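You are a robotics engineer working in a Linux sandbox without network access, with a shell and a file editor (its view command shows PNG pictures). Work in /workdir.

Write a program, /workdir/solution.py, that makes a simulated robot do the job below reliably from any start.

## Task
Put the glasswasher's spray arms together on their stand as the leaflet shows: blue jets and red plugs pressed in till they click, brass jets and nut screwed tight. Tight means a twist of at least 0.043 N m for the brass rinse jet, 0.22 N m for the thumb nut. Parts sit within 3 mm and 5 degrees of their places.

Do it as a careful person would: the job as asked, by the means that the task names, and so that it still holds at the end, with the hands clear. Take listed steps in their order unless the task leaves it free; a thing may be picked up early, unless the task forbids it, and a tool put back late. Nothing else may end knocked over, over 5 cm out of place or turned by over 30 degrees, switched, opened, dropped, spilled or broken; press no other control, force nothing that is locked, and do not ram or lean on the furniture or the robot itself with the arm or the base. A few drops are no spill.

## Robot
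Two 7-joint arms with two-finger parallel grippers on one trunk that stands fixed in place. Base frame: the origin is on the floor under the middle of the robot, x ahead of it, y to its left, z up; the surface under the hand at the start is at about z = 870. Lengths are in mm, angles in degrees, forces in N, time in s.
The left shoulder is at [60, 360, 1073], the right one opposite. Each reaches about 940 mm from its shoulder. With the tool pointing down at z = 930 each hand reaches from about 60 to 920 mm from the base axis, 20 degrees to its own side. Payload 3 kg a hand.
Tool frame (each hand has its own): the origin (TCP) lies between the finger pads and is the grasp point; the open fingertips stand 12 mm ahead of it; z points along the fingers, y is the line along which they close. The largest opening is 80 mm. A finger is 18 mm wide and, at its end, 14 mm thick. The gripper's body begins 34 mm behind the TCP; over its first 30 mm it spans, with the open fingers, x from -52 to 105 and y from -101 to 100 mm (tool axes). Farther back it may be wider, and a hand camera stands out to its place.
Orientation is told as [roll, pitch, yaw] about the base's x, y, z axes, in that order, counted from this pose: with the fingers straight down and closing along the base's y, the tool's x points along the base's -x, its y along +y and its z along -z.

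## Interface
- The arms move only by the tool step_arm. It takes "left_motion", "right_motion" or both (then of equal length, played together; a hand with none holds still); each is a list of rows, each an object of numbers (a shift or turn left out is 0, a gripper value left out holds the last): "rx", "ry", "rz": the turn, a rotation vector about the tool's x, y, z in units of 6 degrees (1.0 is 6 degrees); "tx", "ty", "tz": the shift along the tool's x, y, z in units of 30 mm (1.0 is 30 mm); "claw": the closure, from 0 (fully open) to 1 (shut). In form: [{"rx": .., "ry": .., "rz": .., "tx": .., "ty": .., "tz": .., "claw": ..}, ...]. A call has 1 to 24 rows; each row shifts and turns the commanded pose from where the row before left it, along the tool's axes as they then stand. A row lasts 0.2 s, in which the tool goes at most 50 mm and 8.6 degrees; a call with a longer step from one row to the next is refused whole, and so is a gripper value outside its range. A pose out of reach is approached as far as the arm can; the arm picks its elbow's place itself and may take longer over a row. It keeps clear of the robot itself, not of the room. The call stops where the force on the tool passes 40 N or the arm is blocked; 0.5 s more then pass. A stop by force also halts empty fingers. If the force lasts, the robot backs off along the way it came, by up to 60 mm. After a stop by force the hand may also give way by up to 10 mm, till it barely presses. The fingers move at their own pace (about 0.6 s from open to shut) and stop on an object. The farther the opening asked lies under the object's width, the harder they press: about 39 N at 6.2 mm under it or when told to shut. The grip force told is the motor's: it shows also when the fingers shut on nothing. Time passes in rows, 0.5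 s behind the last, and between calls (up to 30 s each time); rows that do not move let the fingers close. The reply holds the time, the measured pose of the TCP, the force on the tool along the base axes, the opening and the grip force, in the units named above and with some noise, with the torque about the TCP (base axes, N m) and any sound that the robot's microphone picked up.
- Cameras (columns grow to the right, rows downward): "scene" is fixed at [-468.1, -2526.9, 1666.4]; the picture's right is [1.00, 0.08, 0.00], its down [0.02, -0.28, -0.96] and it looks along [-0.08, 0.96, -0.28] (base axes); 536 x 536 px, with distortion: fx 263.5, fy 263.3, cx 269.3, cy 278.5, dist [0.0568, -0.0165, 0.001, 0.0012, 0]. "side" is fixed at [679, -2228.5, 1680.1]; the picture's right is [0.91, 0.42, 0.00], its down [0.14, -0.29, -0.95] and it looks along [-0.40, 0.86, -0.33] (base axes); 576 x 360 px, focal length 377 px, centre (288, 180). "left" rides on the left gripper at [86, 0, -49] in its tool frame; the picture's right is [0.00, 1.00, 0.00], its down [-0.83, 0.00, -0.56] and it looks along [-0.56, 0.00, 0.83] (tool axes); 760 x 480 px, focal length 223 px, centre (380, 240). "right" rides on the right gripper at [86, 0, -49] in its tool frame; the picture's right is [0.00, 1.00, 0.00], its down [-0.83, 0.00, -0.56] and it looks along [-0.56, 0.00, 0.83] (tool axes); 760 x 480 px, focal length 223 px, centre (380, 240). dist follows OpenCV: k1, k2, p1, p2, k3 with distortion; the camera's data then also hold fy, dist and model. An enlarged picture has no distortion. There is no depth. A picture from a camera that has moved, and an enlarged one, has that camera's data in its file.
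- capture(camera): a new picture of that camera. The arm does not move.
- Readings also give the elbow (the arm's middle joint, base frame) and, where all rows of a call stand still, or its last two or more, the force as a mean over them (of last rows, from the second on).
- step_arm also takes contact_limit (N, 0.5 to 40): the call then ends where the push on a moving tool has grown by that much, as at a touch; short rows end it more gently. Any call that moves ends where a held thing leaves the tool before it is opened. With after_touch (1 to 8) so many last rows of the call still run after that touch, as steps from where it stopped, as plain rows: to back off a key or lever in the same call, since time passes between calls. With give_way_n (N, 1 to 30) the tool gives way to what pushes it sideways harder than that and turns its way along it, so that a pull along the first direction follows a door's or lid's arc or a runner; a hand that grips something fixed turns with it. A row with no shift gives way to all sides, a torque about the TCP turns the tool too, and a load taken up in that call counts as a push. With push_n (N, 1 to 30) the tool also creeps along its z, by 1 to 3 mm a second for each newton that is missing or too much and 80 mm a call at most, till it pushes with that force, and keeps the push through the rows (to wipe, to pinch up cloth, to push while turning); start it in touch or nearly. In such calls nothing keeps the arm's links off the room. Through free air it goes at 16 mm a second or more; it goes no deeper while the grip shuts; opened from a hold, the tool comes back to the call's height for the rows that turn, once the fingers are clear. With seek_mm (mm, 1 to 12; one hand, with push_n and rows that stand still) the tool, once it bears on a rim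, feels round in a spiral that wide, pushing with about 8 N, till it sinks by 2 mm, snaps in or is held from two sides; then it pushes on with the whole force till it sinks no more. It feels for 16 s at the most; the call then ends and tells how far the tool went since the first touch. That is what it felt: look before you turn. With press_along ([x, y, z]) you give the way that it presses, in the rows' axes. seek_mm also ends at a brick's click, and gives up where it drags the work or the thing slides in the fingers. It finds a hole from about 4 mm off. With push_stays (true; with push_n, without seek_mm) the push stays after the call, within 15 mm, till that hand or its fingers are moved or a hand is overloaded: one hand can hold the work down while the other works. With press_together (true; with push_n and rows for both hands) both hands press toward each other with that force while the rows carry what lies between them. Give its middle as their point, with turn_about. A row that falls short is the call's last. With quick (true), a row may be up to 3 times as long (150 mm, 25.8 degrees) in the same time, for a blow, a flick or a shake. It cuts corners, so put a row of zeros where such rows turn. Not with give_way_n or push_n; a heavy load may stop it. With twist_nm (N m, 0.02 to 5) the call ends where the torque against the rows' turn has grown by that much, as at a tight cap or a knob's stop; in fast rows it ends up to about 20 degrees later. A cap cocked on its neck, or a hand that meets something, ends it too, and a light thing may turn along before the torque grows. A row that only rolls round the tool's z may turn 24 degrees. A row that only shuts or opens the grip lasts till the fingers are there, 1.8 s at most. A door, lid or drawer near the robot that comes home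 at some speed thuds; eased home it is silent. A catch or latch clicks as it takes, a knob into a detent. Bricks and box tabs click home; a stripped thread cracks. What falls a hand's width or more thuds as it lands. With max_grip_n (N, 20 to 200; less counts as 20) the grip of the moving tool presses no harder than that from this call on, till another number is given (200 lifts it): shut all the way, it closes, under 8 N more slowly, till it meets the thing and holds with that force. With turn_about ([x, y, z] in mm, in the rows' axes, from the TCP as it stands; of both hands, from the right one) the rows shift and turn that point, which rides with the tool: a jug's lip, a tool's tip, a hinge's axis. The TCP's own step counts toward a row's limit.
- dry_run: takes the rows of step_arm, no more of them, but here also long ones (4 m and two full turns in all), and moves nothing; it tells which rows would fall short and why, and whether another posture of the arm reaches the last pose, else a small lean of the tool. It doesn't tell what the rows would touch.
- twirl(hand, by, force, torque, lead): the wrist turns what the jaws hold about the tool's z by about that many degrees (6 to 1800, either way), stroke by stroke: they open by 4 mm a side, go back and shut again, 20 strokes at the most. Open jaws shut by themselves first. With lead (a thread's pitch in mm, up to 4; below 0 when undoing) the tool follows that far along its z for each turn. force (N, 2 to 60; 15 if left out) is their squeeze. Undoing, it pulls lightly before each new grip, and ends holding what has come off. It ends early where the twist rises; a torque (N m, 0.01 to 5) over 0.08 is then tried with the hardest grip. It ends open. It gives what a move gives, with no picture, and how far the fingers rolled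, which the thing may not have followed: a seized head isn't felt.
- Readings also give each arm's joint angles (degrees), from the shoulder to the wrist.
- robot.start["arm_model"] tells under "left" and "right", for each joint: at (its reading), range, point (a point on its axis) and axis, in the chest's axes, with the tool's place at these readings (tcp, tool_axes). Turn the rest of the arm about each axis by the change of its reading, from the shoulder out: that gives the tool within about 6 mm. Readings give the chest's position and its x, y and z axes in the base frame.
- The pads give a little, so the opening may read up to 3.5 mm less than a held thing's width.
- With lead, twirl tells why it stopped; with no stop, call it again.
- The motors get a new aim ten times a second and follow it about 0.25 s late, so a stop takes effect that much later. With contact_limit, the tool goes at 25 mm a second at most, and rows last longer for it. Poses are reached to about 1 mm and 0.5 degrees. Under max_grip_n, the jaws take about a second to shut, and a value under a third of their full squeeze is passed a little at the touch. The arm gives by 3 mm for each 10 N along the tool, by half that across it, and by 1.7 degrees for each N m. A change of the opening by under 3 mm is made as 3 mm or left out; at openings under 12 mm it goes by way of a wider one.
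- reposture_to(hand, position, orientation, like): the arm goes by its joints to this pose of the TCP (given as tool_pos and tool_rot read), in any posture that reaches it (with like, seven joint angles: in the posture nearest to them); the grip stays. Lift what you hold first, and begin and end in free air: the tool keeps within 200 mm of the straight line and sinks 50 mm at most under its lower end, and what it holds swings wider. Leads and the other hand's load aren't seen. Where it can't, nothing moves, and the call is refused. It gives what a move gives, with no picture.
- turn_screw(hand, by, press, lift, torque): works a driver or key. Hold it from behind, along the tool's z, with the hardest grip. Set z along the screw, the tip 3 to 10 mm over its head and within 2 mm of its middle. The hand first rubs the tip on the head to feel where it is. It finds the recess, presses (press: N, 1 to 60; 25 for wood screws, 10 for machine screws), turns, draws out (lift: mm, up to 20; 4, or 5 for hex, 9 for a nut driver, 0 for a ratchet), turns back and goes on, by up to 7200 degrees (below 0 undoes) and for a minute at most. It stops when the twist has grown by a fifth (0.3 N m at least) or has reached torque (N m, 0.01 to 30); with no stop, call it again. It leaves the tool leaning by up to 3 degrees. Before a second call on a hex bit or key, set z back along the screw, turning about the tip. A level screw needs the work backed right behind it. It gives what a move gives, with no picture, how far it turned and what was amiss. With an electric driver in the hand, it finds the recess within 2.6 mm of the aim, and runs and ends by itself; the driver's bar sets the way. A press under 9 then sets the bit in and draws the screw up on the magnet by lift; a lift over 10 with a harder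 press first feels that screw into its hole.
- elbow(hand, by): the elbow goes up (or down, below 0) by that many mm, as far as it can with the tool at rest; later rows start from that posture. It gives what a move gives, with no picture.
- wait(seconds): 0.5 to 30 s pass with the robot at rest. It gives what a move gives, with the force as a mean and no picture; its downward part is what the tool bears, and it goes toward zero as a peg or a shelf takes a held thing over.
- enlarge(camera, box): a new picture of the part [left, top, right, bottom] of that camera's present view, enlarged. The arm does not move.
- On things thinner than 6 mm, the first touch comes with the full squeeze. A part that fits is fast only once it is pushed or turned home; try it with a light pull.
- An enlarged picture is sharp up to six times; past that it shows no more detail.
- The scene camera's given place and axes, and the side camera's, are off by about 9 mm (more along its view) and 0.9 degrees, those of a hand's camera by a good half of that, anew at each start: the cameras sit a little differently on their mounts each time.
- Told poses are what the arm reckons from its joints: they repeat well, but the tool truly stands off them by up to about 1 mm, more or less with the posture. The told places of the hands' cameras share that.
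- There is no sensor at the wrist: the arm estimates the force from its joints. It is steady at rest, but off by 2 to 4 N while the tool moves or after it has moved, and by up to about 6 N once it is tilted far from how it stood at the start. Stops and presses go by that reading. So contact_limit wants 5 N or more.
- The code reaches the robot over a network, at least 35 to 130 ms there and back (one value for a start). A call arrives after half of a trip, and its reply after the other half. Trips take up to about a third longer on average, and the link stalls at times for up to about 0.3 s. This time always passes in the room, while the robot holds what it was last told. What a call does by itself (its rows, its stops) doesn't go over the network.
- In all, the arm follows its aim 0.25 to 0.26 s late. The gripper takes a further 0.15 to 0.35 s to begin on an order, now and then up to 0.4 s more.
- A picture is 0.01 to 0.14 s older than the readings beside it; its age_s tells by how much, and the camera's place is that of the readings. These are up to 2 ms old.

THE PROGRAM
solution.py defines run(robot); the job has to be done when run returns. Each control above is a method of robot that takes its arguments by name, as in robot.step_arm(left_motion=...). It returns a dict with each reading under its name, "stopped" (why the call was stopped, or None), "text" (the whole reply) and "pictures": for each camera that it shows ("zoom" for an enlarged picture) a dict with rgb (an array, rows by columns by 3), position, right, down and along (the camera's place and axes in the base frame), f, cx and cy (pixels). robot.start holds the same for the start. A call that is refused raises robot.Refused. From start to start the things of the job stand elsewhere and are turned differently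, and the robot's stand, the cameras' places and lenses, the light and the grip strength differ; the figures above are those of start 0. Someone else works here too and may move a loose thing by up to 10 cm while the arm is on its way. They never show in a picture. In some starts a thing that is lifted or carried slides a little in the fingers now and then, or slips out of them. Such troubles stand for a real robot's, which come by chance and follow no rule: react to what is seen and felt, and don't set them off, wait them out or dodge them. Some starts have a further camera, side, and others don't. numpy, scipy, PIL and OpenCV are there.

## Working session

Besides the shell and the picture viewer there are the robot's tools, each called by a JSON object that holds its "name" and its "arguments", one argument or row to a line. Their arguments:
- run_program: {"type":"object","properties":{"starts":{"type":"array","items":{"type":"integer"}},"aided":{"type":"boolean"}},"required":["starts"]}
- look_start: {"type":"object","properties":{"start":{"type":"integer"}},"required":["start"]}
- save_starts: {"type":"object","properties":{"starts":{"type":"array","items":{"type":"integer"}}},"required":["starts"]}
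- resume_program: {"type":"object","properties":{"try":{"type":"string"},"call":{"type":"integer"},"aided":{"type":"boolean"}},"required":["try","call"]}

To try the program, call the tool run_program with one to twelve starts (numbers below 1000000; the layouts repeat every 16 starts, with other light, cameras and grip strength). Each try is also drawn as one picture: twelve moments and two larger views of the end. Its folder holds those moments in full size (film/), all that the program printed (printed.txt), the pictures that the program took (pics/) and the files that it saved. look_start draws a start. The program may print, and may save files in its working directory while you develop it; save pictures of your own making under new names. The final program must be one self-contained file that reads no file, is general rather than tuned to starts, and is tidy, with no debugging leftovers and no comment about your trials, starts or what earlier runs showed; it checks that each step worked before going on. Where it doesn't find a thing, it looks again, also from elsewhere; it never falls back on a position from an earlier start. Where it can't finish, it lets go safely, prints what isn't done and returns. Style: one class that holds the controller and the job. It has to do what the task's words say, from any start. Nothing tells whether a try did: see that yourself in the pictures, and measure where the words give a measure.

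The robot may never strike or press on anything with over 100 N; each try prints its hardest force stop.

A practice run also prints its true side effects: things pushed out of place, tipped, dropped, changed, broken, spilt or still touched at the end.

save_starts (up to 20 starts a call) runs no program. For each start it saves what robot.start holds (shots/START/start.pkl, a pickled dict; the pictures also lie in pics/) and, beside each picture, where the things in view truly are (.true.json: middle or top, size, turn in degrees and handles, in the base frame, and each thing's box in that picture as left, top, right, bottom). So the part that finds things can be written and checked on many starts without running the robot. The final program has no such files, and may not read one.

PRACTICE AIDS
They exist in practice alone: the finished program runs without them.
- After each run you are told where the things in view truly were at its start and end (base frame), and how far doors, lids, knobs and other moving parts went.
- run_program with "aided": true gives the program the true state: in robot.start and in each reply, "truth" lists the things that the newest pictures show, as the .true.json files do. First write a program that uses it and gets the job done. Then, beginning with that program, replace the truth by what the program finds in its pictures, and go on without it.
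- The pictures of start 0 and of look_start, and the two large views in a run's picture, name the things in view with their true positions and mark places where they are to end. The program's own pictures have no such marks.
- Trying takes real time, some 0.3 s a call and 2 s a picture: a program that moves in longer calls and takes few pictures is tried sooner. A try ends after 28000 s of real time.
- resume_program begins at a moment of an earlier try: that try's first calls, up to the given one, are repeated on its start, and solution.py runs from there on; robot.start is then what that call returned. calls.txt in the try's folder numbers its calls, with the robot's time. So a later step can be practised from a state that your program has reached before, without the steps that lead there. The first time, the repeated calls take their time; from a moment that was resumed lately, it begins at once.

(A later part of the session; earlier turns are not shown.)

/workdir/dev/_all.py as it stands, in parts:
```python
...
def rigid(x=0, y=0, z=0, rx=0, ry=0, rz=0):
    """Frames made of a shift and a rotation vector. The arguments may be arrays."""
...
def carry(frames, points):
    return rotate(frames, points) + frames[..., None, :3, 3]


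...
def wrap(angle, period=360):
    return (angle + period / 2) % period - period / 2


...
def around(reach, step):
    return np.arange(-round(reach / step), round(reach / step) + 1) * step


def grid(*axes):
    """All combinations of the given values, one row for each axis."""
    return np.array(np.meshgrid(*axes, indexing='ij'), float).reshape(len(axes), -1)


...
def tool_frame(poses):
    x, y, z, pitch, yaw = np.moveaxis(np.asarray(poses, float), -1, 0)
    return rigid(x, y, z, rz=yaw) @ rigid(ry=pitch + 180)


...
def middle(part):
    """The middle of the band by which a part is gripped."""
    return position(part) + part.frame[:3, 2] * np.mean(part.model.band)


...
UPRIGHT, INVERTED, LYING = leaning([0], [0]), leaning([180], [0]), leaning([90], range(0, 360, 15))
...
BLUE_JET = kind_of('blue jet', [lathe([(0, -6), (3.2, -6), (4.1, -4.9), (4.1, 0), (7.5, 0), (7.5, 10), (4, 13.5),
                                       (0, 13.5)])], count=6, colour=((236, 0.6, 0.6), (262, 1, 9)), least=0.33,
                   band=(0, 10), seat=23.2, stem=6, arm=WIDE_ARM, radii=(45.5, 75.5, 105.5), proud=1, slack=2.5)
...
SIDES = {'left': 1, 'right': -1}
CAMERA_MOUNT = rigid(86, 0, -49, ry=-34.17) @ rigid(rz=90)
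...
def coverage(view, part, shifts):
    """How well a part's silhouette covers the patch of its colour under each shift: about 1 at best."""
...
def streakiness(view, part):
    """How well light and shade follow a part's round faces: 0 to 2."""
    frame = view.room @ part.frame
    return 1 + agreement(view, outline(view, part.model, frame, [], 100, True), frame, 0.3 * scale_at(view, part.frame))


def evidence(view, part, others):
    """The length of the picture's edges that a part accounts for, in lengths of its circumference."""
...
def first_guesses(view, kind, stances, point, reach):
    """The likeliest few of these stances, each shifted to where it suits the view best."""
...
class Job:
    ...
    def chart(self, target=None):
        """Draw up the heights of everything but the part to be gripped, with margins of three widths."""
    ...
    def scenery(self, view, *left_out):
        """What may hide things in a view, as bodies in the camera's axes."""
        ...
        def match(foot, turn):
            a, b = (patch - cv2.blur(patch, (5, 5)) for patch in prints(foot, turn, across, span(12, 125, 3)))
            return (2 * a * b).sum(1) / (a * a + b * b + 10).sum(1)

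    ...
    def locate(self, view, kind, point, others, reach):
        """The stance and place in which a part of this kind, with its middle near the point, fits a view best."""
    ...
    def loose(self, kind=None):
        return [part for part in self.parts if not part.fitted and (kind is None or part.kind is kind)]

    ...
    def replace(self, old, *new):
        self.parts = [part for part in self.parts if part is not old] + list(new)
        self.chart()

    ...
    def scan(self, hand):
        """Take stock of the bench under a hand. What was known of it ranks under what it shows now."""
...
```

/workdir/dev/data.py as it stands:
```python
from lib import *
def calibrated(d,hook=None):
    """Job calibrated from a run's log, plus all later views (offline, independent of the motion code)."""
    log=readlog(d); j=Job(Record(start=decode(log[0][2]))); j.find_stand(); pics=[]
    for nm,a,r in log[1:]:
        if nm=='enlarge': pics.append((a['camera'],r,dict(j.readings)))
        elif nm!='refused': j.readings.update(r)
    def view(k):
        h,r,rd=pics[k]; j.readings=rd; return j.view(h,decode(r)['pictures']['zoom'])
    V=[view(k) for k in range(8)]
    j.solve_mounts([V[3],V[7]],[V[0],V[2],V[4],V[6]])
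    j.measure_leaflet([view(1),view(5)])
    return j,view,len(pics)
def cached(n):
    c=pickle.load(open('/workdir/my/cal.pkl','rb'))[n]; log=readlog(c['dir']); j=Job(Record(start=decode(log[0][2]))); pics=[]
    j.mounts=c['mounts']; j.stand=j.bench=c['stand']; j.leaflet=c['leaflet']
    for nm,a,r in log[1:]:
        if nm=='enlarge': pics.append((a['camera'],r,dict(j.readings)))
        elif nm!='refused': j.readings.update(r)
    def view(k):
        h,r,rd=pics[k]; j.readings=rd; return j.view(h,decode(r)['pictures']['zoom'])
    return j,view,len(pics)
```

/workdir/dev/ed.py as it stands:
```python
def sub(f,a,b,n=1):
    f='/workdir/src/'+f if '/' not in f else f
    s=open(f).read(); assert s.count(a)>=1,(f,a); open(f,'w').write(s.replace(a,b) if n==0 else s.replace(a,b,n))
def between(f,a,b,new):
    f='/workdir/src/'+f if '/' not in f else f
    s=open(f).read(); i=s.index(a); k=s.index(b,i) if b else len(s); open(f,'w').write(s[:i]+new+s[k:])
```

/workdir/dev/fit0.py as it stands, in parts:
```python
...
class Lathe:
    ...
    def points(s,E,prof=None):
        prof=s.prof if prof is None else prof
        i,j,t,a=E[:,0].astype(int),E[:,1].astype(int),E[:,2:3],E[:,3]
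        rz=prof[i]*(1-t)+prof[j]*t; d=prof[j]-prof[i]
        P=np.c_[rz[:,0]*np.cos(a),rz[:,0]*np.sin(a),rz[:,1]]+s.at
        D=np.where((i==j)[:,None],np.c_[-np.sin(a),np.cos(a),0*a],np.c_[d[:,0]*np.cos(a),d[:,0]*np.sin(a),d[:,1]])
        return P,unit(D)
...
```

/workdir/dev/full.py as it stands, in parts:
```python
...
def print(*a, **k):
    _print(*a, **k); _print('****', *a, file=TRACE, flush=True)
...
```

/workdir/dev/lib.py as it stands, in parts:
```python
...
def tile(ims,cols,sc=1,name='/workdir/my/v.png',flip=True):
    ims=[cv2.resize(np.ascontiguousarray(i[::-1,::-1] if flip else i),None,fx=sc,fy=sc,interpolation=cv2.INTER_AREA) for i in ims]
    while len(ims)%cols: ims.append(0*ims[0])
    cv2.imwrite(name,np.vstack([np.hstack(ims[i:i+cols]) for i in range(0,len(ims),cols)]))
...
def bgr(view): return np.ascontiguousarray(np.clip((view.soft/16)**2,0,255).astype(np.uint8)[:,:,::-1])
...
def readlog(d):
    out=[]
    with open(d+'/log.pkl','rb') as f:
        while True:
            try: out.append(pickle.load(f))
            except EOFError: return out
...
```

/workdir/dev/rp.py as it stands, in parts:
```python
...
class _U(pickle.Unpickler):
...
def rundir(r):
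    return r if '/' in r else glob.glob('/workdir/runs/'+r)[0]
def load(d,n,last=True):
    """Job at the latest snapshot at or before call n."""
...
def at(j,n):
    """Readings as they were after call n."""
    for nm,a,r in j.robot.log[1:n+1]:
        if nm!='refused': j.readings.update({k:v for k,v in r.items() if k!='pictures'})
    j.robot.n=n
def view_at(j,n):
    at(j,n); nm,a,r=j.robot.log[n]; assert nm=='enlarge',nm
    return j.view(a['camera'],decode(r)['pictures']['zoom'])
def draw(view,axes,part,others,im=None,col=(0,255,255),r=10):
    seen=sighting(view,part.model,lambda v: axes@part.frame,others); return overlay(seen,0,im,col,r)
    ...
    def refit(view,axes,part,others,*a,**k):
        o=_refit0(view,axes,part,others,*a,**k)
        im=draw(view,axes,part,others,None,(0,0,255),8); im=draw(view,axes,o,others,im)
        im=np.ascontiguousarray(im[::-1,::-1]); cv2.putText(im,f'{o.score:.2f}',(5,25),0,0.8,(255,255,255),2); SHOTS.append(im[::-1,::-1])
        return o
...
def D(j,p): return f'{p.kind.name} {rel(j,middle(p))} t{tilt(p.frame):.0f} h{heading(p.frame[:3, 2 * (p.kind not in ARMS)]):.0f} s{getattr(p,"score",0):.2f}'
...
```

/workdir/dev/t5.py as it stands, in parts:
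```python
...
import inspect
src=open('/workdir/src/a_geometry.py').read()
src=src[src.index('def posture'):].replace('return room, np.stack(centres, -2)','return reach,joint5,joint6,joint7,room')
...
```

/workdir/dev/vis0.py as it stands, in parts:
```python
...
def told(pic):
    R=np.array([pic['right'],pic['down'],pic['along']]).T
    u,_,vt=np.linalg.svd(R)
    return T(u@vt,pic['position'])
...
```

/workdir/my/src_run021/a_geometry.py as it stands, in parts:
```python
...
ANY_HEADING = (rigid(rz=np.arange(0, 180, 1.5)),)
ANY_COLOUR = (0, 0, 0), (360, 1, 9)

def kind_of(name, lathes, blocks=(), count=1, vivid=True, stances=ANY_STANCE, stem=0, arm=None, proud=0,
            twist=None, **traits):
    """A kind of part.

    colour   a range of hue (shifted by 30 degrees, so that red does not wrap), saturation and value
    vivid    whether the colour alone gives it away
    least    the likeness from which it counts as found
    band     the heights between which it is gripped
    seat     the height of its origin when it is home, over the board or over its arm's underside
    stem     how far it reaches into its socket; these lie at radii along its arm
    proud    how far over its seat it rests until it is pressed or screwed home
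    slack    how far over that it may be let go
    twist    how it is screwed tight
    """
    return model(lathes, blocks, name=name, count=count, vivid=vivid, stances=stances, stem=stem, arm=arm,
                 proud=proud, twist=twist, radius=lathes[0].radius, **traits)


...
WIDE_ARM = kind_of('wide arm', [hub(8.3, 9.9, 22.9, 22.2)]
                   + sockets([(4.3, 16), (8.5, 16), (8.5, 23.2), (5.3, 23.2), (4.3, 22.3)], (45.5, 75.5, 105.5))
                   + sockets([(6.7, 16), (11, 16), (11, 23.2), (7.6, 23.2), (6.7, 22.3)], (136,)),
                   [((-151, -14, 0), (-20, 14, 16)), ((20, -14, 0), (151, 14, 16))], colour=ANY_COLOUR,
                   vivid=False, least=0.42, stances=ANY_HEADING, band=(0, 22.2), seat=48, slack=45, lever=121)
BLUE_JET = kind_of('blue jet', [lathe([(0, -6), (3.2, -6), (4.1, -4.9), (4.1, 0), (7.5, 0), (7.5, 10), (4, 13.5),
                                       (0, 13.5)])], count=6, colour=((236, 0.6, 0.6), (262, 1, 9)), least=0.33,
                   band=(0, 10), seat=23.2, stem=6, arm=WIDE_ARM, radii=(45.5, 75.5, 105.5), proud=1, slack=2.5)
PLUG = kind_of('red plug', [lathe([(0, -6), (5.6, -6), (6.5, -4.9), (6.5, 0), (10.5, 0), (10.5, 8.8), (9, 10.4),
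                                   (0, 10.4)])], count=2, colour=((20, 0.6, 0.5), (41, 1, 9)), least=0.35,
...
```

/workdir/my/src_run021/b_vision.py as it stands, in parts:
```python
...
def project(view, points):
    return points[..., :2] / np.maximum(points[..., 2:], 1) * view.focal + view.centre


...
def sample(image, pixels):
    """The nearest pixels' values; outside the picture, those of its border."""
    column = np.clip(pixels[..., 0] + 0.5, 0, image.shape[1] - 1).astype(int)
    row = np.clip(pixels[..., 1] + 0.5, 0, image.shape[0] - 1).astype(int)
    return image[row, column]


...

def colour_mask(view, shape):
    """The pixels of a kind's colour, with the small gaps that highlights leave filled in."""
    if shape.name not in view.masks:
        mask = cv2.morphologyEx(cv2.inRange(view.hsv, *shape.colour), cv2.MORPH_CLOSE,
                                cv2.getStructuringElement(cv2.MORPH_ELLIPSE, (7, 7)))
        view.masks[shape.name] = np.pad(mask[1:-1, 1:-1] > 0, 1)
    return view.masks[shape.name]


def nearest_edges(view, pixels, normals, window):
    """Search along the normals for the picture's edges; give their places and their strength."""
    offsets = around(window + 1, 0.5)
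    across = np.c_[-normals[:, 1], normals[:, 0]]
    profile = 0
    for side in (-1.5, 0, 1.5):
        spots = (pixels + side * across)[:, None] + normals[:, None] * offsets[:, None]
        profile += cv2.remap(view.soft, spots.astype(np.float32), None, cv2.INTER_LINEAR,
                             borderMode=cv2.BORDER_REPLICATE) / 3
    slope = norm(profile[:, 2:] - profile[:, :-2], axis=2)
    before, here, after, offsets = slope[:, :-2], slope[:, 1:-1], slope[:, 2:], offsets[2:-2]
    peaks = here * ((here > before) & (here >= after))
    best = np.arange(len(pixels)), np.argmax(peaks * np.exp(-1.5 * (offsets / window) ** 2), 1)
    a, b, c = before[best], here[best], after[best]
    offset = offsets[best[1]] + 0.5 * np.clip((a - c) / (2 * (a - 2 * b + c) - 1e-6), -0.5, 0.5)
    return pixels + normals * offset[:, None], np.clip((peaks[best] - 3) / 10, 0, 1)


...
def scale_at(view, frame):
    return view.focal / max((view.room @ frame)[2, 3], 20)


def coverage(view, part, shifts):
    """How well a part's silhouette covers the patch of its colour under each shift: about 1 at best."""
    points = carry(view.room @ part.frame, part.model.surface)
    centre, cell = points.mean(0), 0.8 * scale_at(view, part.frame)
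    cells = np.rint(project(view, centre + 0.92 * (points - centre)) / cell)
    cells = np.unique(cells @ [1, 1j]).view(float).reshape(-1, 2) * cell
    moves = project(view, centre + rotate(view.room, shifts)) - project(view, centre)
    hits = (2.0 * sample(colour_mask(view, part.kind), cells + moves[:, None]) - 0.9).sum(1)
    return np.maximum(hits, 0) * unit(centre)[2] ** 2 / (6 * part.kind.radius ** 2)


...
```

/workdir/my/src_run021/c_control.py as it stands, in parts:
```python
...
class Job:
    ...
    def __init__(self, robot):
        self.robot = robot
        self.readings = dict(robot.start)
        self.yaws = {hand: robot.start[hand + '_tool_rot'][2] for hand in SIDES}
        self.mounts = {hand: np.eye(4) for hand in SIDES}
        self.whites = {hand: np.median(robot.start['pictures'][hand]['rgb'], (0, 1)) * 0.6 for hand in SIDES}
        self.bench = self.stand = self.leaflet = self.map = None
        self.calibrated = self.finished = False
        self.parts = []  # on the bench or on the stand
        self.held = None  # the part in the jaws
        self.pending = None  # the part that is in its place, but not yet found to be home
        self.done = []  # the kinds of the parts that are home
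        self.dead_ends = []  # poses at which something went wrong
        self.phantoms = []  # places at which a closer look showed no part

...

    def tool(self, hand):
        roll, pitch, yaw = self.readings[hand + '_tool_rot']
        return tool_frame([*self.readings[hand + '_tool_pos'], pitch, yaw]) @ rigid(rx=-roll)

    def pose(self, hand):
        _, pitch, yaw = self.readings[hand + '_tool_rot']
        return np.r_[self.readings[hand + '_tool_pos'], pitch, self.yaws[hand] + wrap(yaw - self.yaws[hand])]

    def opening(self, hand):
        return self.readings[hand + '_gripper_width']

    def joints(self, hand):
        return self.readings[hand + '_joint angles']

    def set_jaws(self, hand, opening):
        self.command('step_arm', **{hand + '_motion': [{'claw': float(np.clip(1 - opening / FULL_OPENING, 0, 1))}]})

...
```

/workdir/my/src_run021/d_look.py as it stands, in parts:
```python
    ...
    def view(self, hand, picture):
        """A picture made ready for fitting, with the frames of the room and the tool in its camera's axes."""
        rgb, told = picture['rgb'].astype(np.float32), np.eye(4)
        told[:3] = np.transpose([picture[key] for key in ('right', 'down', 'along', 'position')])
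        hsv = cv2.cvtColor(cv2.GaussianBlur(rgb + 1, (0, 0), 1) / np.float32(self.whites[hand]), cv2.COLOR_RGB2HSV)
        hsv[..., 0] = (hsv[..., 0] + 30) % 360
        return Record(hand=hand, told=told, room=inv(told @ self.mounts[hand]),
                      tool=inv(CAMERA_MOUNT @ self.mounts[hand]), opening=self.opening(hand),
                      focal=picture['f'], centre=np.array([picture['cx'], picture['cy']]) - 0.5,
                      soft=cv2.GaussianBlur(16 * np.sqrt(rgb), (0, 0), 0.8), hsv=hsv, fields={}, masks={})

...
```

```bash
cd /workdir; export OMP_NUM_THREADS=1; cat > dev/e30.py <<'E'
exec(open('/workdir/dev/ed.py').read())
between('b_vision.py','def colour_mask(','def nearest_edges(','''def colour_mask(view, shape, scale=2):
    """The pixels of a kind's colour, with the gaps that highlights leave at this scale filled in."""
    size = 2 * int(max(1.7 * scale, 3)) + 1
    if (shape.name, size) not in view.masks:
        mask = cv2.morphologyEx(cv2.inRange(view.hsv, *shape.colour), cv2.MORPH_CLOSE,
                                cv2.getStructuringElement(cv2.MORPH_ELLIPSE, (size, size)))
        view.masks[shape.name, size] = np.pad(mask[1:-1, 1:-1] > 0, 1)
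    return view.masks[shape.name, size]


''')
sub('b_vision.py','''    centre, cell = points.mean(0), 0.8 * scale_at(view, part.frame)
    cells = np.rint(project(view, centre + 0.92 * (points - centre)) / cell)
    cells = np.unique(cells @ [1, 1j]).view(float).reshape(-1, 2) * cell
''','''    centre, scale = points.mean(0), scale_at(view, part.frame)
    cells = np.rint(project(view, centre + 0.92 * (points - centre)) / (0.8 * scale))
    cells = np.unique(cells @ [1, 1j]).view(float).reshape(-1, 2) * 0.8 * scale
''')
sub('b_vision.py','sample(colour_mask(view, part.kind), cells + moves','sample(colour_mask(view, part.kind, scale), cells + moves')
E
python dev/e30.py; cat > dev/u8.py <<'E'
from data import *
import lib
S,V=float(sys.argv[1]),float(sys.argv[2]); BLUE_JET.colour=((236,S,V),(262,1,9))
for n in range(16):
    j,view,N=cached(n); j.chart(); allf=[]
    j.to_find=lambda k: 6*(k is BLUE_JET)
    sp=j.spot_parts
    def spy(v):
        f=sp(v); allf.extend(f); return f
    j.spot_parts=spy
    for hand,ks in (('left',(16,17,18,19)),('right',(8,9,10,11))):
        it=iter(ks); view(ks[0]); j.photograph=lambda *a:view(next(it)); j.scan(hand)
    rest=sorted([p for p in allf if not any(norm(middle(p)-middle(q))<10 for q in j.parts)],key=lambda p:-p.score)
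    print(n,np.sort([p.score for p in j.parts]),'rest',np.array([p.score for p in rest[:2]]),flush=True)
E
cd dev; (python u8.py 0.6 0.6 > ../my/o1.txt &  python u8.py 0.66 0.2 > ../my/o2.txt; wait); paste ../my/o1.txt ../my/o2.txt
```

```text
0 [0.4  0.47 0.62 0.64 0.66 0.76] rest []	0 [0.4  0.44 0.64 0.72] rest [0.22 0.1 ]
1 [0.4  0.58 0.7  0.73 0.84 0.84] rest []	1 [0.4  0.52 0.57 0.7  0.8 ] rest [0.31 0.24]
2 [0.57 0.68 0.73 0.75 0.76 0.86] rest [0.]	2 [0.39 0.63 0.64 0.69 0.83 0.83] rest [0.]
3 [0.4  0.4  0.57 0.66 0.75 0.8 ] rest []	3 [0.4  0.4  0.53 0.55 0.58 0.73] rest []
4 [0.4  0.4  0.64 0.69 0.73 0.8 ] rest [0.]	4 [0.4  0.4  0.47 0.48 0.51 0.77] rest []
5 [0.54 0.58 0.71 0.73 0.74 0.85] rest []	5 [0.55 0.56 0.58 0.67 0.7  0.85] rest [0.]
6 [0.48 0.49 0.6  0.67 0.71 0.77] rest [0. 0.]	6 [0.42 0.48 0.51 0.52 0.73] rest [0.3  0.09]
7 [0.47 0.56 0.67 0.7  0.74 0.8 ] rest []	7 [0.38 0.44 0.47 0.53 0.66 0.7 ] rest [0.]
8 [0.4  0.52 0.64 0.67 0.67 0.72] rest []	8 [0.4  0.41 0.44 0.59 0.65 0.67] rest []
9 [0.45 0.53 0.55 0.61 0.73 0.74] rest [0.]	9 [0.48 0.51 0.55 0.57 0.6  0.63] rest []
10 [0.48 0.5  0.68 0.71 0.76 0.78] rest [0.]	10 [0.37 0.48 0.64 0.68 0.72 0.74] rest [0.]
11 [0.4  0.4  0.46 0.47 0.63 0.68] rest [0.]	11 [0.35 0.4  0.4  0.51 0.6  0.62] rest [0. 0.]
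12 [0.5  0.53 0.65 0.66 0.67 0.75] rest [0.]	12 [0.5  0.51 0.52 0.62 0.7 ] rest [0.23 0.2 ]
13 [0.41 0.49 0.53 0.68 0.71 0.79] rest []	13 [0.35 0.4  0.47 0.52 0.55] rest [0.27 0.16]
14 [0.45 0.47 0.54 0.58 0.61 0.89] rest []	14 [0.45 0.51 0.52 0.59 0.76] rest [0.12]
15 [0.4  0.48 0.58 0.69 0.78 0.83] rest []	15 [0.4  0.43 0.52 0.57 0.6  0.67] rest []
```

```bash
cd /workdir; export OMP_NUM_THREADS=1; cat > dev/e31.py <<'E'
exec(open('/workdir/dev/ed.py').read())
import re
f='/workdir/src/a_geometry.py'; s=open(f).read()
s=re.sub(r'colour=\((\([^)]*\)), (\([^)]*\))\)',r'colours=[(\1, \2)]',s).replace('colour=ANY_COLOUR','colours=ANY_COLOUR')
s=s.replace("ANY_COLOUR = (0, 0, 0), (360, 1, 9)","ANY_COLOUR = [((0, 0, 0), (360, 1, 9))]").replace("colour   a range of hue","colours  ranges of hue")
s=s.replace('''(0, 13.5)])], count=6, colours=[((236, 0.6, 0.6), (262, 1, 9))], least=0.33,
                   band=(0, 10), seat=23.2, stem=6, arm=WIDE_ARM, radii=(45.5, 75.5, 105.5), proud=1, slack=2.5)''','''(0, 13.5)])], count=6,
                   colours=[((236, 0.6, 0.6), (262, 1, 9)), ((236, 0.7, 0.15), (266, 1, 9))], least=0.33,
                   band=(0, 10), seat=23.2, stem=6, arm=WIDE_ARM, radii=(45.5, 75.5, 105.5), proud=1, slack=2.5)''')
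open(f,'w').write(s)
sub('b_vision.py','''        mask = cv2.morphologyEx(cv2.inRange(view.hsv, *shape.colour), cv2.MORPH_CLOSE,
                                cv2.getStructuringElement(cv2.MORPH_ELLIPSE, (size, size)))
''','''        mask = np.max([cv2.inRange(view.hsv, *colour) for colour in shape.colours], 0)
        mask = cv2.morphologyEx(mask, cv2.MORPH_CLOSE, cv2.getStructuringElement(cv2.MORPH_ELLIPSE, (size, size)))
''')
E
python dev/e31.py; sed -i 's/^S,V=.*/S=float(sys.argv[1]); BLUE_JET.colours[0]=((236,S,.6),(262,1,9))/' dev/u8.py; cd dev;  (python u8.py 0.6 > ../my/o1.txt &  python u8.py 0.57 > ../my/o2.txt; wait); paste ../my/o1.txt ../my/o2.txt; grep -n "seen\|not where" ../runs/021_start7/trace.txt | tail -12
```

```text
0 [0.4  0.47 0.62 0.64 0.66 0.76] rest []	0 [0.4  0.52 0.64 0.69 0.7  0.78] rest []
1 [0.4  0.6  0.7  0.73 0.84 0.84] rest []	1 [0.4  0.61 0.72 0.76 0.84 0.85] rest []
2 [0.57 0.68 0.73 0.76 0.85 0.86] rest [0.]	2 [0.7  0.76 0.77 0.78 0.86 0.87] rest [0.]
3 [0.4  0.4  0.58 0.66 0.75 0.8 ] rest []	3 [0.4  0.4  0.58 0.67 0.76 0.82] rest []
4 [0.4  0.4  0.64 0.69 0.73 0.8 ] rest [0.]	4 [0.4  0.4  0.69 0.74 0.75 0.84] rest []
5 [0.58 0.71 0.73 0.73 0.74 0.85] rest []	5 [0.6  0.71 0.73 0.74 0.75 0.87] rest []
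6 [0.57 0.6  0.63 0.67 0.71 0.77] rest [0.]	6 [0.58 0.62 0.62 0.71 0.71 0.79] rest [0.]
7 [0.47 0.62 0.7  0.7  0.74 0.8 ] rest []	7 [0.66 0.7  0.71 0.76 0.78 0.85] rest []
8 [0.4  0.52 0.67 0.67 0.7  0.72] rest []	8 [0.4  0.69 0.69 0.71 0.73 0.73] rest []
9 [0.53 0.56 0.58 0.61 0.73 0.74] rest [0.]	9 [0.53 0.58 0.59 0.64 0.75 0.76] rest []
10 [0.48 0.54 0.68 0.71 0.76 0.78] rest [0.]	10 [0.52 0.55 0.69 0.72 0.77 0.79] rest []
11 [0.4  0.4  0.47 0.51 0.65 0.68] rest [0.]	11 [0.4  0.4  0.52 0.61 0.65 0.69] rest [0.]
12 [0.53 0.54 0.65 0.66 0.67 0.75] rest [0.]	12 [0.53 0.54 0.67 0.68 0.7  0.77] rest [0.]
13 [0.41 0.5  0.53 0.68 0.71 0.79] rest []	13 [0.41 0.51 0.7  0.73 0.77 0.8 ] rest []
14 [0.47 0.5  0.54 0.58 0.64 0.89] rest []	14 [0.51 0.54 0.55 0.61 0.66 0.92] rest []
15 [0.4  0.54 0.65 0.69 0.78 0.83] rest []	15 [0.4  0.53 0.66 0.71 0.79 0.86] rest []
90:[320 684s]   seen blue jet [88.5, 99.1, 7.5] t90 h70 s0.53
97:[337 714s]   seen blue jet [-166.4, 133.2, -0.5] t90 h-45 s0.71
110:[367 754s]   seen blue jet [-56.2, 106.6, 7.6] t90 h97 s0.64
117:[385 784s]   seen blue jet [-155.4, 138.0, -0.3] t90 h45 s0.74
134:**** Setback: no blue jet was to be seen.
139:**** Setback: the blue jet is not where it was.
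152:**** Setback: no blue jet was to be seen.
165:**** Setback: no blue jet was to be seen.
170:**** Setback: the blue jet is not where it was.
183:**** Setback: no blue jet was to be seen.
188:**** Setback: the blue jet is not where it was.
201:**** Setback: no blue jet was to be seen.
```

```bash
cd /workdir; export OMP_NUM_THREADS=1; sed -i 's/colours=\[((236, 0.6, 0.6), (262, 1, 9)), /colours=[((236, 0.585, 0.6), (262, 1, 9)), /' src/a_geometry.py; for r in runs/02[01]_*; do echo == $r; f=$r/trace.txt; [ -f $f ] || f=$r/printed.txt; grep -c PICK $f; grep -n "Setback\|!!" $f | cut -c1-150 | head -24; done
```

```text
== runs/020_start0
26
82:[222 396s]   !! step_arm None stopped in row 3 (right hand): the held thing left the tool; the commanded pose is now the measured one
83:**** Setback: the right hand was stopped: stopped in row 3 (right hand): the held thing left the tool; the commanded pose is now the measured one.
110:[310 571s]   !! step_arm None stopped in row 15 (right hand): the held thing left the tool; the commanded pose is now the measured one
111:**** Setback: the right hand did not get through: stopped in row 15 (right hand): the held thing left the tool; the commanded pose is now the meas
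265:**** Setback: no brass jet is to be reached.
267:**** Setback: no brass jet is to be reached.
269:**** Setback: no brass jet is to be reached.
271:**** Setback: no brass jet is to be reached.
273:**** Setback: no brass jet is to be reached.
275:**** Setback: no brass jet is to be reached.
277:**** Setback: no brass jet is to be reached.
279:**** Setback: no brass jet is to be reached.
== runs/020_start1
8
47:**** Setback: the wide arm is not as it was.
66:**** Setback: the blue jet does not show in its place.
69:**** Setback: the blue jet does not show in its place.
72:**** Setback: the blue jet does not show in its place.
87:**** Setback: the wide arm is not as it was.
90:**** Setback: the wide arm is not as it was.
93:**** Setback: the wide arm is not as it was.
96:**** Setback: the wide arm is not as it was.
99:**** Setback: the wide arm is not as it was.
== runs/020_start2
14
113:**** Setback: the blue jet is not where it was.
117:**** Setback: the blue jet is not where it was.
121:**** Setback: the blue jet is not where it was.
124:**** Setback: no blue jet is to be seen.
127:**** Setback: no blue jet is to be seen.
130:**** Setback: no blue jet is to be seen.
133:**** Setback: no blue jet is to be seen.
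136:**** Setback: no blue jet is to be seen.
== runs/020_start3
8
35:**** Setback: the blue jet is not where it was.
71:**** Setback: there is no place to put the blue jet down.
73:**** Setback: there is no place to put the blue jet down.
75:**** Setback: there is no place to put the blue jet down.
77:**** Setback: there is no place to put the blue jet down.
79:**** Setback: there is no place to put the blue jet down.
81:**** Setback: there is no place to put the blue jet down.
83:**** Setback: there is no place to put the blue jet down.
85:**** Setback: there is no place to put the blue jet down.
== runs/021_start4
27
123:**** Setback: the blue jet is not where it was.
== runs/021_start5
39
148:**** Setback: the blue jet has shifted between the fingers.
159:**** Setback: the blue jet has shifted between the fingers.
264:**** Setback: the brass jet does not show in its place.
272:**** Setback: the brass jet does not show in its place.
275:**** Setback: the brass jet does not show in its place.
281:**** Setback: the fingers met something beside the brass jet.
298:[680 1329s]   !! step_arm thud None
300:**** Setback: the brass jet does not show in its place.
303:**** Setback: the brass jet does not show in its place.
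306:**** Setback: the brass jet does not show in its place.
336:**** Setback: the brass jet lies otherwise than it seemed.
357:**** Setback: no brass jet was to be reached.
366:[852 1708s]   !! step_arm None stopped in row 4 (left hand): the held thing left the tool; the commanded pose is now the measured one
367:**** Setback: the left hand did not get through: stopped in row 4 (left hand): the held thing left the tool; the commanded pose is now the measure
403:**** Setback: the brass jet has shifted between the fingers.
423:**** Setback: the brass jet does not show in its place.
448:[1031 2099s]   !! step_arm thud stopped in row 11 (right hand): the held thing left the tool; the commanded pose is now the measured one
449:**** Setback: the right hand did not get through: stopped in row 11 (right hand): the held thing left the tool; the commanded pose is now the meas
452:**** Setback: the thumb nut does not show in its place.
457:**** Setback: the thumb nut lies otherwise than it seemed.
470:**** Setback: no thumb nut was to be reached.
== runs/021_start6
26
93:**** Setback: the blue jet does not show in its place.
96:**** Setback: the blue jet does not show in its place.
99:**** Setback: the blue jet does not show in its place.
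== runs/021_start7
17
78:**** Setback: the blue jet is not where it was.
82:**** Setback: the blue jet is not where it was.
86:**** Setback: the blue jet is not where it was.
134:**** Setback: no blue jet was to be seen.
139:**** Setback: the blue jet is not where it was.
152:**** Setback: no blue jet was to be seen.
165:**** Setback: no blue jet was to be seen.
170:**** Setback: the blue jet is not where it was.
183:**** Setback: no blue jet was to be seen.
188:**** Setback: the blue jet is not where it was.
201:**** Setback: no blue jet was to be seen.
```

```bash
cd /workdir; export OMP_NUM_THREADS=1; cat > dev/u9.py <<'E'
exec(open('/workdir/dev/rp.py').read())
import re
spy(); ims=[]
d='021_start7'; tr=open(rundir(d)+'/trace.txt').read().split('\n')
for i,l in enumerate(tr):
    if 'not where it was' in l:
        n=int(re.match(r'\[(\d+)',[x for x in tr[:i] if 'PICK' in x][-1])[1]); j=load(d,n)
        k=next(k for k in range(n+1,n+30) if j.robot.log[k][0]=='enlarge'); v=view_at(j,k); p=j.loose(BLUE_JET)[0]
        f=j.locate(v,BLUE_JET,middle(p),j.scenery(v,p),9); print(D(j,p),'->',D(j,f)); ims.append(draw(v,v.room,f,[]))
tile(ims,2,0.6)
E
python dev/u9.py
```

```text
blue jet [19.8, 354.2, 7.5] t90 h-118 s0.79 -> blue jet [19.3, 355.4, 7.6] t90 h-119 s0.46
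blue jet [-55.5, 106.7, 7.5] t90 h95 s0.72 -> blue jet [-51.2, 140.6, 11.0] t0 h76 s0.00
blue jet [-55.2, 106.6, 7.5] t90 h96 s0.74 -> blue jet [-50.6, 140.5, 11.0] t0 h81 s0.00
blue jet [23.7, 364.6, -0.4] t90 h-117 s0.64 -> blue jet [19.7, 356.7, 7.5] t90 h61 s0.40
blue jet [24.0, 364.9, -0.5] t90 h-117 s0.43 -> blue jet [19.7, 356.8, 7.6] t90 h61 s0.38
blue jet [23.8, 365.2, -0.4] t90 h-117 s0.33 -> blue jet [19.9, 357.3, 7.6] t90 h57 s0.28
```

View /workdir/my/v.png

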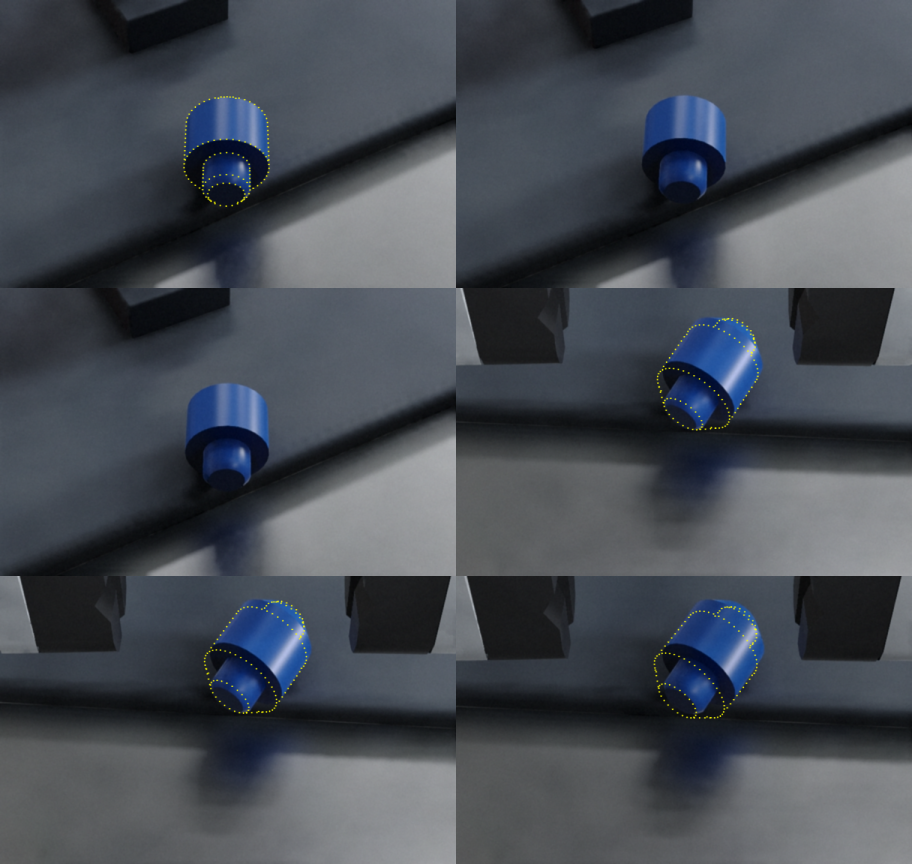

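```bash
cd /workdir; export OMP_NUM_THREADS=1; cat > dev/u10.py <<'E'
exec(open('/workdir/dev/rp.py').read())
import re
ims=[]
d='021_start7'; tr=open(rundir(d)+'/trace.txt').read().split('\n')
ns=[int(re.match(r'\[(\d+)',[x for x in tr[:i] if 'PICK' in x][-1])[1]) for i,l in enumerate(tr) if 'not where it was' in l]
for n in (ns[0],ns[3]):
        j=load(d,n)
        k=next(k for k in range(n+1,n+30) if j.robot.log[k][0]=='enlarge'); v=view_at(j,k); p=j.loose(BLUE_JET)[0]; o=j.scenery(v,p)
        print('white',j.whites[v.hand],'scale',scale_at(v,p.frame))
        for g in first_guesses(v,BLUE_JET,LYING,middle(p),9):
            nudges = grid(around(2.5, 0.5), around(2.5, 0.5), [0], [0],[0], [0])
            f=refit(v,v.room,g,o,(3,3,4,.05,.05,15),nudges,.5)
            print(D(j,g),'->',D(j,f),f'ev{evidence(v,f,o):.2f} cov{coverage(v,f,np.zeros((1,3)))[0]:.2f} st{streakiness(v,f):.2f}')
        im=bgr(v); m=colour_mask(v,BLUE_JET,scale_at(v,p.frame)); im[m,1]=255; ims.append(im)
        im=bgr(v); m=np.max([cv2.inRange(v.hsv,*c) for c in BLUE_JET.colours],0)>0; im[m,1]=255; ims.append(im)
        c=project(v,carry(v.room,middle(f)[None]))[0].astype(int); print(v.hsv[c[1]-90:c[1]+40:8,c[0]].T)
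tile(ims,2,0.7)
E
python dev/u10.py
```

```text
white [78.  78.6 79.8] scale 9.395702102990535
blue jet [18.7, 354.8, 7.5] t90 h-120 s0.64 -> blue jet [19.1, 355.0, 7.0] t90 h-119 s0.70 ev1.48 cov0.57 st1.31
blue jet [20.6, 355.6, 7.5] t90 h60 s0.61 -> blue jet [19.0, 354.9, 6.8] t90 h61 s0.49 ev0.95 cov0.61 st1.21
blue jet [18.7, 354.8, 7.5] t90 h75 s0.60 -> blue jet [19.1, 353.9, 4.7] t90 h70 s0.28 ev0.41 cov0.59 st1.22
blue jet [20.6, 355.6, 7.5] t90 h45 s0.59 -> blue jet [18.3, 354.8, 5.0] t90 h51 s0.25 ev0.42 cov0.48 st1.19
blue jet [18.7, 354.8, 7.5] t90 h-90 s0.59 -> blue jet [19.4, 356.4, 8.6] t90 h-91 s0.13 ev0.11 cov0.43 st1.14
[[254.97 252.09 252.68 253.41 252.97 251.23 251.42 250.45 251.93 253.45 253.22 255.55 258.4  249.3  247.97 248.15 248.51]
 [  0.55   0.52   0.55   0.6    0.78   0.77   0.77   0.85   0.87   0.87   0.88   0.89   0.88   0.58   0.57   0.57   0.57]
 [  0.36   0.37   0.4    0.38   1.16   1.37   1.51   1.45   1.2    0.91   0.69   0.5    0.53   1.75   1.95   1.95   1.94]]
white [78.  78.6 79.8] scale 8.990819746254221
blue jet [17.8, 354.5, -0.4] t90 h75 s0.73 -> blue jet [20.6, 353.4, 2.3] t90 h77 s0.18 ev0.31 cov0.75 st1.17
blue jet [19.0, 354.6, -0.4] t90 h60 s0.72 -> blue jet [19.7, 356.9, 7.9] t90 h61 s0.33 ev0.57 cov0.85 st1.25
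blue jet [19.0, 354.6, -0.4] t90 h45 s0.71 -> blue jet [19.2, 353.7, 0.9] t90 h46 s0.20 ev0.21 cov0.79 st1.20
blue jet [19.0, 354.6, -0.4] t90 h90 s0.67 -> blue jet [17.4, 353.3, 2.2] t90 h85 s0.20 ev0.33 cov0.88 st1.09
blue jet [20.3, 354.6, -0.4] t90 h30 s0.61 -> blue jet [19.6, 350.3, -4.2] t90 h35 s0.08 ev0.14 cov0.83 st1.13
[[246.05 238.86 245.6  251.62 249.33 248.68 248.17 248.15 251.73 253.97 254.16 254.68 255.4  251.83 246.08 246.41 246.3 ]
 [  0.27   0.16   0.23   0.59   0.81   0.8    0.75   0.64   0.56   0.72   0.82   0.93   0.94   0.91   0.76   0.73   0.72]
 [  0.44   0.31   0.3    0.9    1.74   1.83   1.92   1.97   1.69   1.13   0.88   0.64   0.59   0.84   2.03   2.05   2.03]]
```

View /workdir/my/v.png

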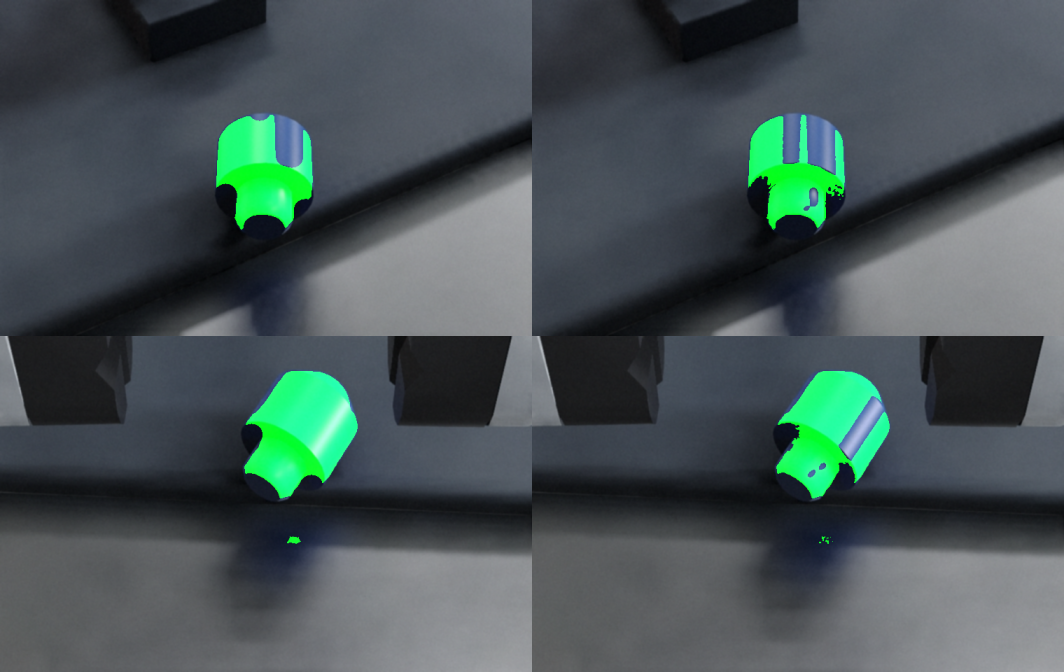

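```bash
cd /workdir; export OMP_NUM_THREADS=1; cat > dev/u11.py <<'E'
exec(open('/workdir/dev/rp.py').read())
log=readlog(rundir('021_start4')); k=0
for n,(nm,a,r) in enumerate(log):
    if nm=='twirl':
        k+=1
        if k in (1,2,9,10,11): print(n,a,{x:y for x,y in r.items() if not x.startswith(('left_','right_','chest','text','pictures'))}, r[a['hand']+'_wrist_torque'])
E
python dev/u11.py; for r in runs/021_*; do awk '/PICK/{k=$4" "$5} / gap /{print k, "gap", $NF} / seat /{print k,"seat",$NF} / held /{print k,"held",$NF}' $r/trace.txt; done | sed 's/ \[.*, / /' | sort | awk '{k=$1" "$(NF-1); a[k]=a[k]" "substr($NF,3)} END{for(k in a) print k, a[k]}' | sort | cut -c1-220
```

```text
524 {'hand': 'right', 'by': 1800, 'force': 15, 'torque': 0.07, 'lead': 1.25} {'stopped': None, 'time_s': 960.4, 'fingers rolled': 1030.0, 'strokes': 7} [0.08, 0.0, 0.04]
525 {'hand': 'right', 'by': 1800, 'force': 15, 'torque': 0.07, 'lead': 1.25} {'stopped': 'the twist at the wrist rose to the torque asked for', 'time_s': 982.7, 'fingers rolled': 39.0, 'strokes': 2} [0.21, 0.03, 0.09]
640 {'hand': 'left', 'by': 1800, 'force': 15, 'torque': 0.07, 'lead': 1.25} {'stopped': 'the twist at the wrist rose to the torque asked for', 'time_s': 1412.2, 'fingers rolled': 1042.0, 'strokes': 8} [-0.07, 0.14, 0.15]
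641 {'hand': 'left', 'by': 1800, 'force': 15, 'torque': 0.07, 'lead': 1.25} {'stopped': 'the twist at the wrist rose to the torque asked for', 'time_s': 1424.1, 'fingers rolled': 2.0, 'strokes': 2} [-0.05, 0.17, 0.12]
687 {'hand': 'right', 'by': 1800, 'force': 20, 'torque': 0.3, 'lead': 1.25} {'stopped': None, 'time_s': 1553.6, 'fingers rolled': 1020.0, 'strokes': 7} [0.07, -0.12, -0.09]
blue gap  .67 .67 .67 .69 .69 .70 .70 .70 .70 .70 .71 .71 .72 .72 .72 .72 .72 .73 .73 .73 .74 .74 .74 .74 .75 .75 .75 .75 .76 .76 .76 .76 .76 .76 .76 .77 .77 .77 .78 .79 .79 .79 .80 .80 .80 .81
blue held  .20 .41 .49 .50 .53 .53 .54 .55 .58 .58 .58 .58 .59 .59 .60 .60 .60 .60 .60 .61 .61 .61 .61 .61 .61 .61 .62 .62 .62 .62 .63 .63 .63 .63 .64 .65 .65 .65 .65 .66 .66 .66 .67 .67 .68 .70 .75 .77 .77
blue seat  .53 .53 .56 .57 .58 .58 .59 .59 .59 .60 .61 .61 .61 .61 .61 .61 .62 .62 .62 .62 .62 .62 .62 .63 .63 .63 .63 .63 .63 .64 .64 .64 .64 .64 .64 .64 .64 .64 .64 .65 .65 .65 .65 .65 .65 .65 .65 .66 .66 .66 .66 .66 .
brass gap  .31 .69 .71 .72 .74 .74 .75 .75 .75 .75 .75 .76 .76 .77 .78 .78 .79 .79 .80 .80 .80 .80 .81 .82 .83 .85
brass held  e e. .36 .50 .51 .52 .53 .54 .55 .55 .56 .57 .58 .59 .60 .61 .61 .62 .62 .62 .63 .64 .69 .70 .73 .75 .77 .82
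brass seat  .24 .29 .44 .48 .50 .53 .53 .55 .56 .57 .57 .58 .58 .58 .58 .58 .59 .59 .60 .60 .60 .61 .61 .61 .61 .62 .62 .62 .62 .63 .63 .65 .65 .65 .65 .66 .66 .66 .67 .68 .69 .71 .72 .72 .73 .74 .74 .80
green gap  .67 .73 .81
green held  .69 .74 .81
green seat  .49 .50 .51 .52 .56 .57
narrow gap  .47 .50 .58
narrow held  .49 .56 .62
narrow seat  .40 .41 .48 .53 .56 .61
red gap  .75 .77 .78 .79 .82 .83 .83 .83 .84 .84 .85 .85
red held  .61 .66 .66 .68 .70 .74
red seat  .65 .65 .67 .68 .68 .68 .68 .69 .69 .69 .70 .70 .70 .71 .71 .72 .72 .73
thumb gap  .64 .70 .71 .72 .73 .77
thumb held  e e. .68 .80 .84
thumb seat  .40 .42 .44 .47 .50 .52 .53 .56 .58 .58
washer gap  .33 .33 .52
washer held  .36 .50 .56
washer seat  .40 .42 .45 .51 .51 .59
white gap  .77 .77 .82 .83
white held  .56 .59 .59 .62
white seat  .58 .61 .61 .62 .62 .62 .64 .69
wide gap  .59 .60 .61 .68
wide held  .47 .53 .55 .57
wide seat  .35 .35 .35 .38 .64 .66 .66 .67
```

```bash
cd /workdir; export OMP_NUM_THREADS=1; cat > dev/e32.py <<'E'
exec(open('/workdir/dev/ed.py').read())
# --- camera pose from the tool's reading, offsets per hand
sub('c_control.py',"""        self.mounts = {hand: np.eye(4) for hand in SIDES}
""","""        self.mounts = {hand: CAMERA_MOUNT for hand in SIDES}
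        self.offsets = {hand: np.zeros(3) for hand in SIDES}
""")
between('c_control.py','    def tool(self, hand):','    def opening(','''    def pose(self, hand):
        _, pitch, yaw = self.readings[hand + '_tool_rot']
        return np.r_[self.readings[hand + '_tool_pos'] + self.offsets[hand], pitch,
                     self.yaws[hand] + wrap(yaw - self.yaws[hand])]

    def tool(self, hand):
        return tool_frame(self.pose(hand)) @ rigid(rx=-self.readings[hand + '_tool_rot'][0])

    def camera(self, hand):
        return self.tool(hand) @ self.mounts[hand]

''')
between('d_look.py','        rgb, told = picture','        hsv = cv2.cvtColor','''        rgb, lens = picture['rgb'].astype(np.float32), np.eye(4)
''')
E
grep -n "enlarged one\|An enlarged" -r dev/*.py | head -3; python - <<'E'
exec(open('/workdir/dev/rp.py').read())
j=load('021_start5',400)
for n in range(300,420):
    nm,a,r=j.robot.log[n]
    if nm=='enlarge':
        at(j,n); p=r['pictures']['zoom']; told=np.eye(4); told[:3]=np.transpose([p[k] for k in ('right','down','along','position')])
        E=inv(j.tool(a['camera'])@CAMERA_MOUNT)@told
        print(a,Rotation.from_matrix(E[:3,:3]).as_rotvec(degrees=True).round(2),p['f'],p['cx'],p['cy'],p.get('age_s'))
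print({k:v for k,v in j.robot.start['pictures']['left'].items() if k!='rgb'})
E
```

```text
dev/_all.py:879:        """An enlarged view that just takes in the regions, each a centre and its reach along x, y and z."""
{'camera': 'right', 'box': [313, 280, 440, 360]} [-0.05  0.1   0.  ] 1332.6 400.9 -238.7 0.032
{'camera': 'right', 'box': [179, 18, 517, 232]} [0.03 0.09 0.07] 499.5 451.8 497.9 0.042
{'camera': 'right', 'box': [297, 284, 439, 374]} [0.03 0.1  0.02] 1187.7 444.0 -234.7 0.026
{'camera': 'right', 'box': [215, 142, 540, 347]} [0.01 0.06 0.01] 520.7 385.8 229.5 0.034
{'camera': 'right', 'box': [218, 138, 538, 341]} [ 0.07  0.03 -0.03] 526.5 384.7 241.2 0.016
{'camera': 'right', 'box': [311, 256, 438, 336]} [ 0.02 -0.05 -0.04] 1332.6 412.9 -95.1 0.017
{'camera': 'right', 'box': [186, 0, 514, 207]} [0.03 0.07 0.08] 516.0 449.5 556.1 0.034
{'camera': 'right', 'box': [286, 277, 450, 380]} [-0.    0.06  0.07] 1032.0 435.6 -170.1 0.029
{'camera': 'right', 'box': [284, 282, 452, 388]} [0.   0.06 0.09] 1007.4 434.3 -189.8 0.039
{'camera': 'right', 'box': [308, 271, 441, 356]} [0.01 0.02 0.01] 1257.5 411.1 -175.1 0.03
{'camera': 'right', 'box': [190, 0, 525, 212]} [0.01 0.04 0.05] 504.2 430.9 543.4 0.041
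{'camera': 'right', 'box': [296, 285, 442, 377]} [0.01 0.04 0.04] 1159.2 437.3 -233.7 0.033
{'camera': 'right', 'box': [292, 291, 446, 388]} [0.01 0.06 0.05] 1099.0 434.3 -251.0 0.02
{'camera': 'right', 'box': [306, 271, 440, 356]} [ 0.03 -0.01 -0.05] 1257.5 419.5 -175.1 0.038
{'camera': 'right', 'box': [188, 0, 523, 211]} [0.03 0.06 0.01] 505.2 435.6 544.5 0.032
{'camera': 'right', 'box': [296, 285, 443, 377]} [0.03 0.06 0.04] 1151.3 434.3 -230.5 0.027
{'camera': 'right', 'box': [214, 139, 542, 346]} [ 0.02  0.03 -0.06] 516.0 384.6 234.2 0.036
{'camera': 'right', 'box': [218, 138, 537, 340]} [ 0.05  0.09 -0.05] 529.2 385.9 242.4 0.015
{'camera': 'left', 'box': [292, 214, 461, 320]} [ 0.06 -0.04 -0.14] 1001.4 395.7 118.6 0.047
{'position': array([ 458.4,  231. , 1269.3]), 'right': array([-0.,  1., -0.]), 'down': array([0.83, 0.  , 0.56]), 'along': array([ 0.56,  0.  , -0.83]), 'f': 222.7, 'cx': 380.0, 'cy': 240.0, 'age_s': 0.023}
```

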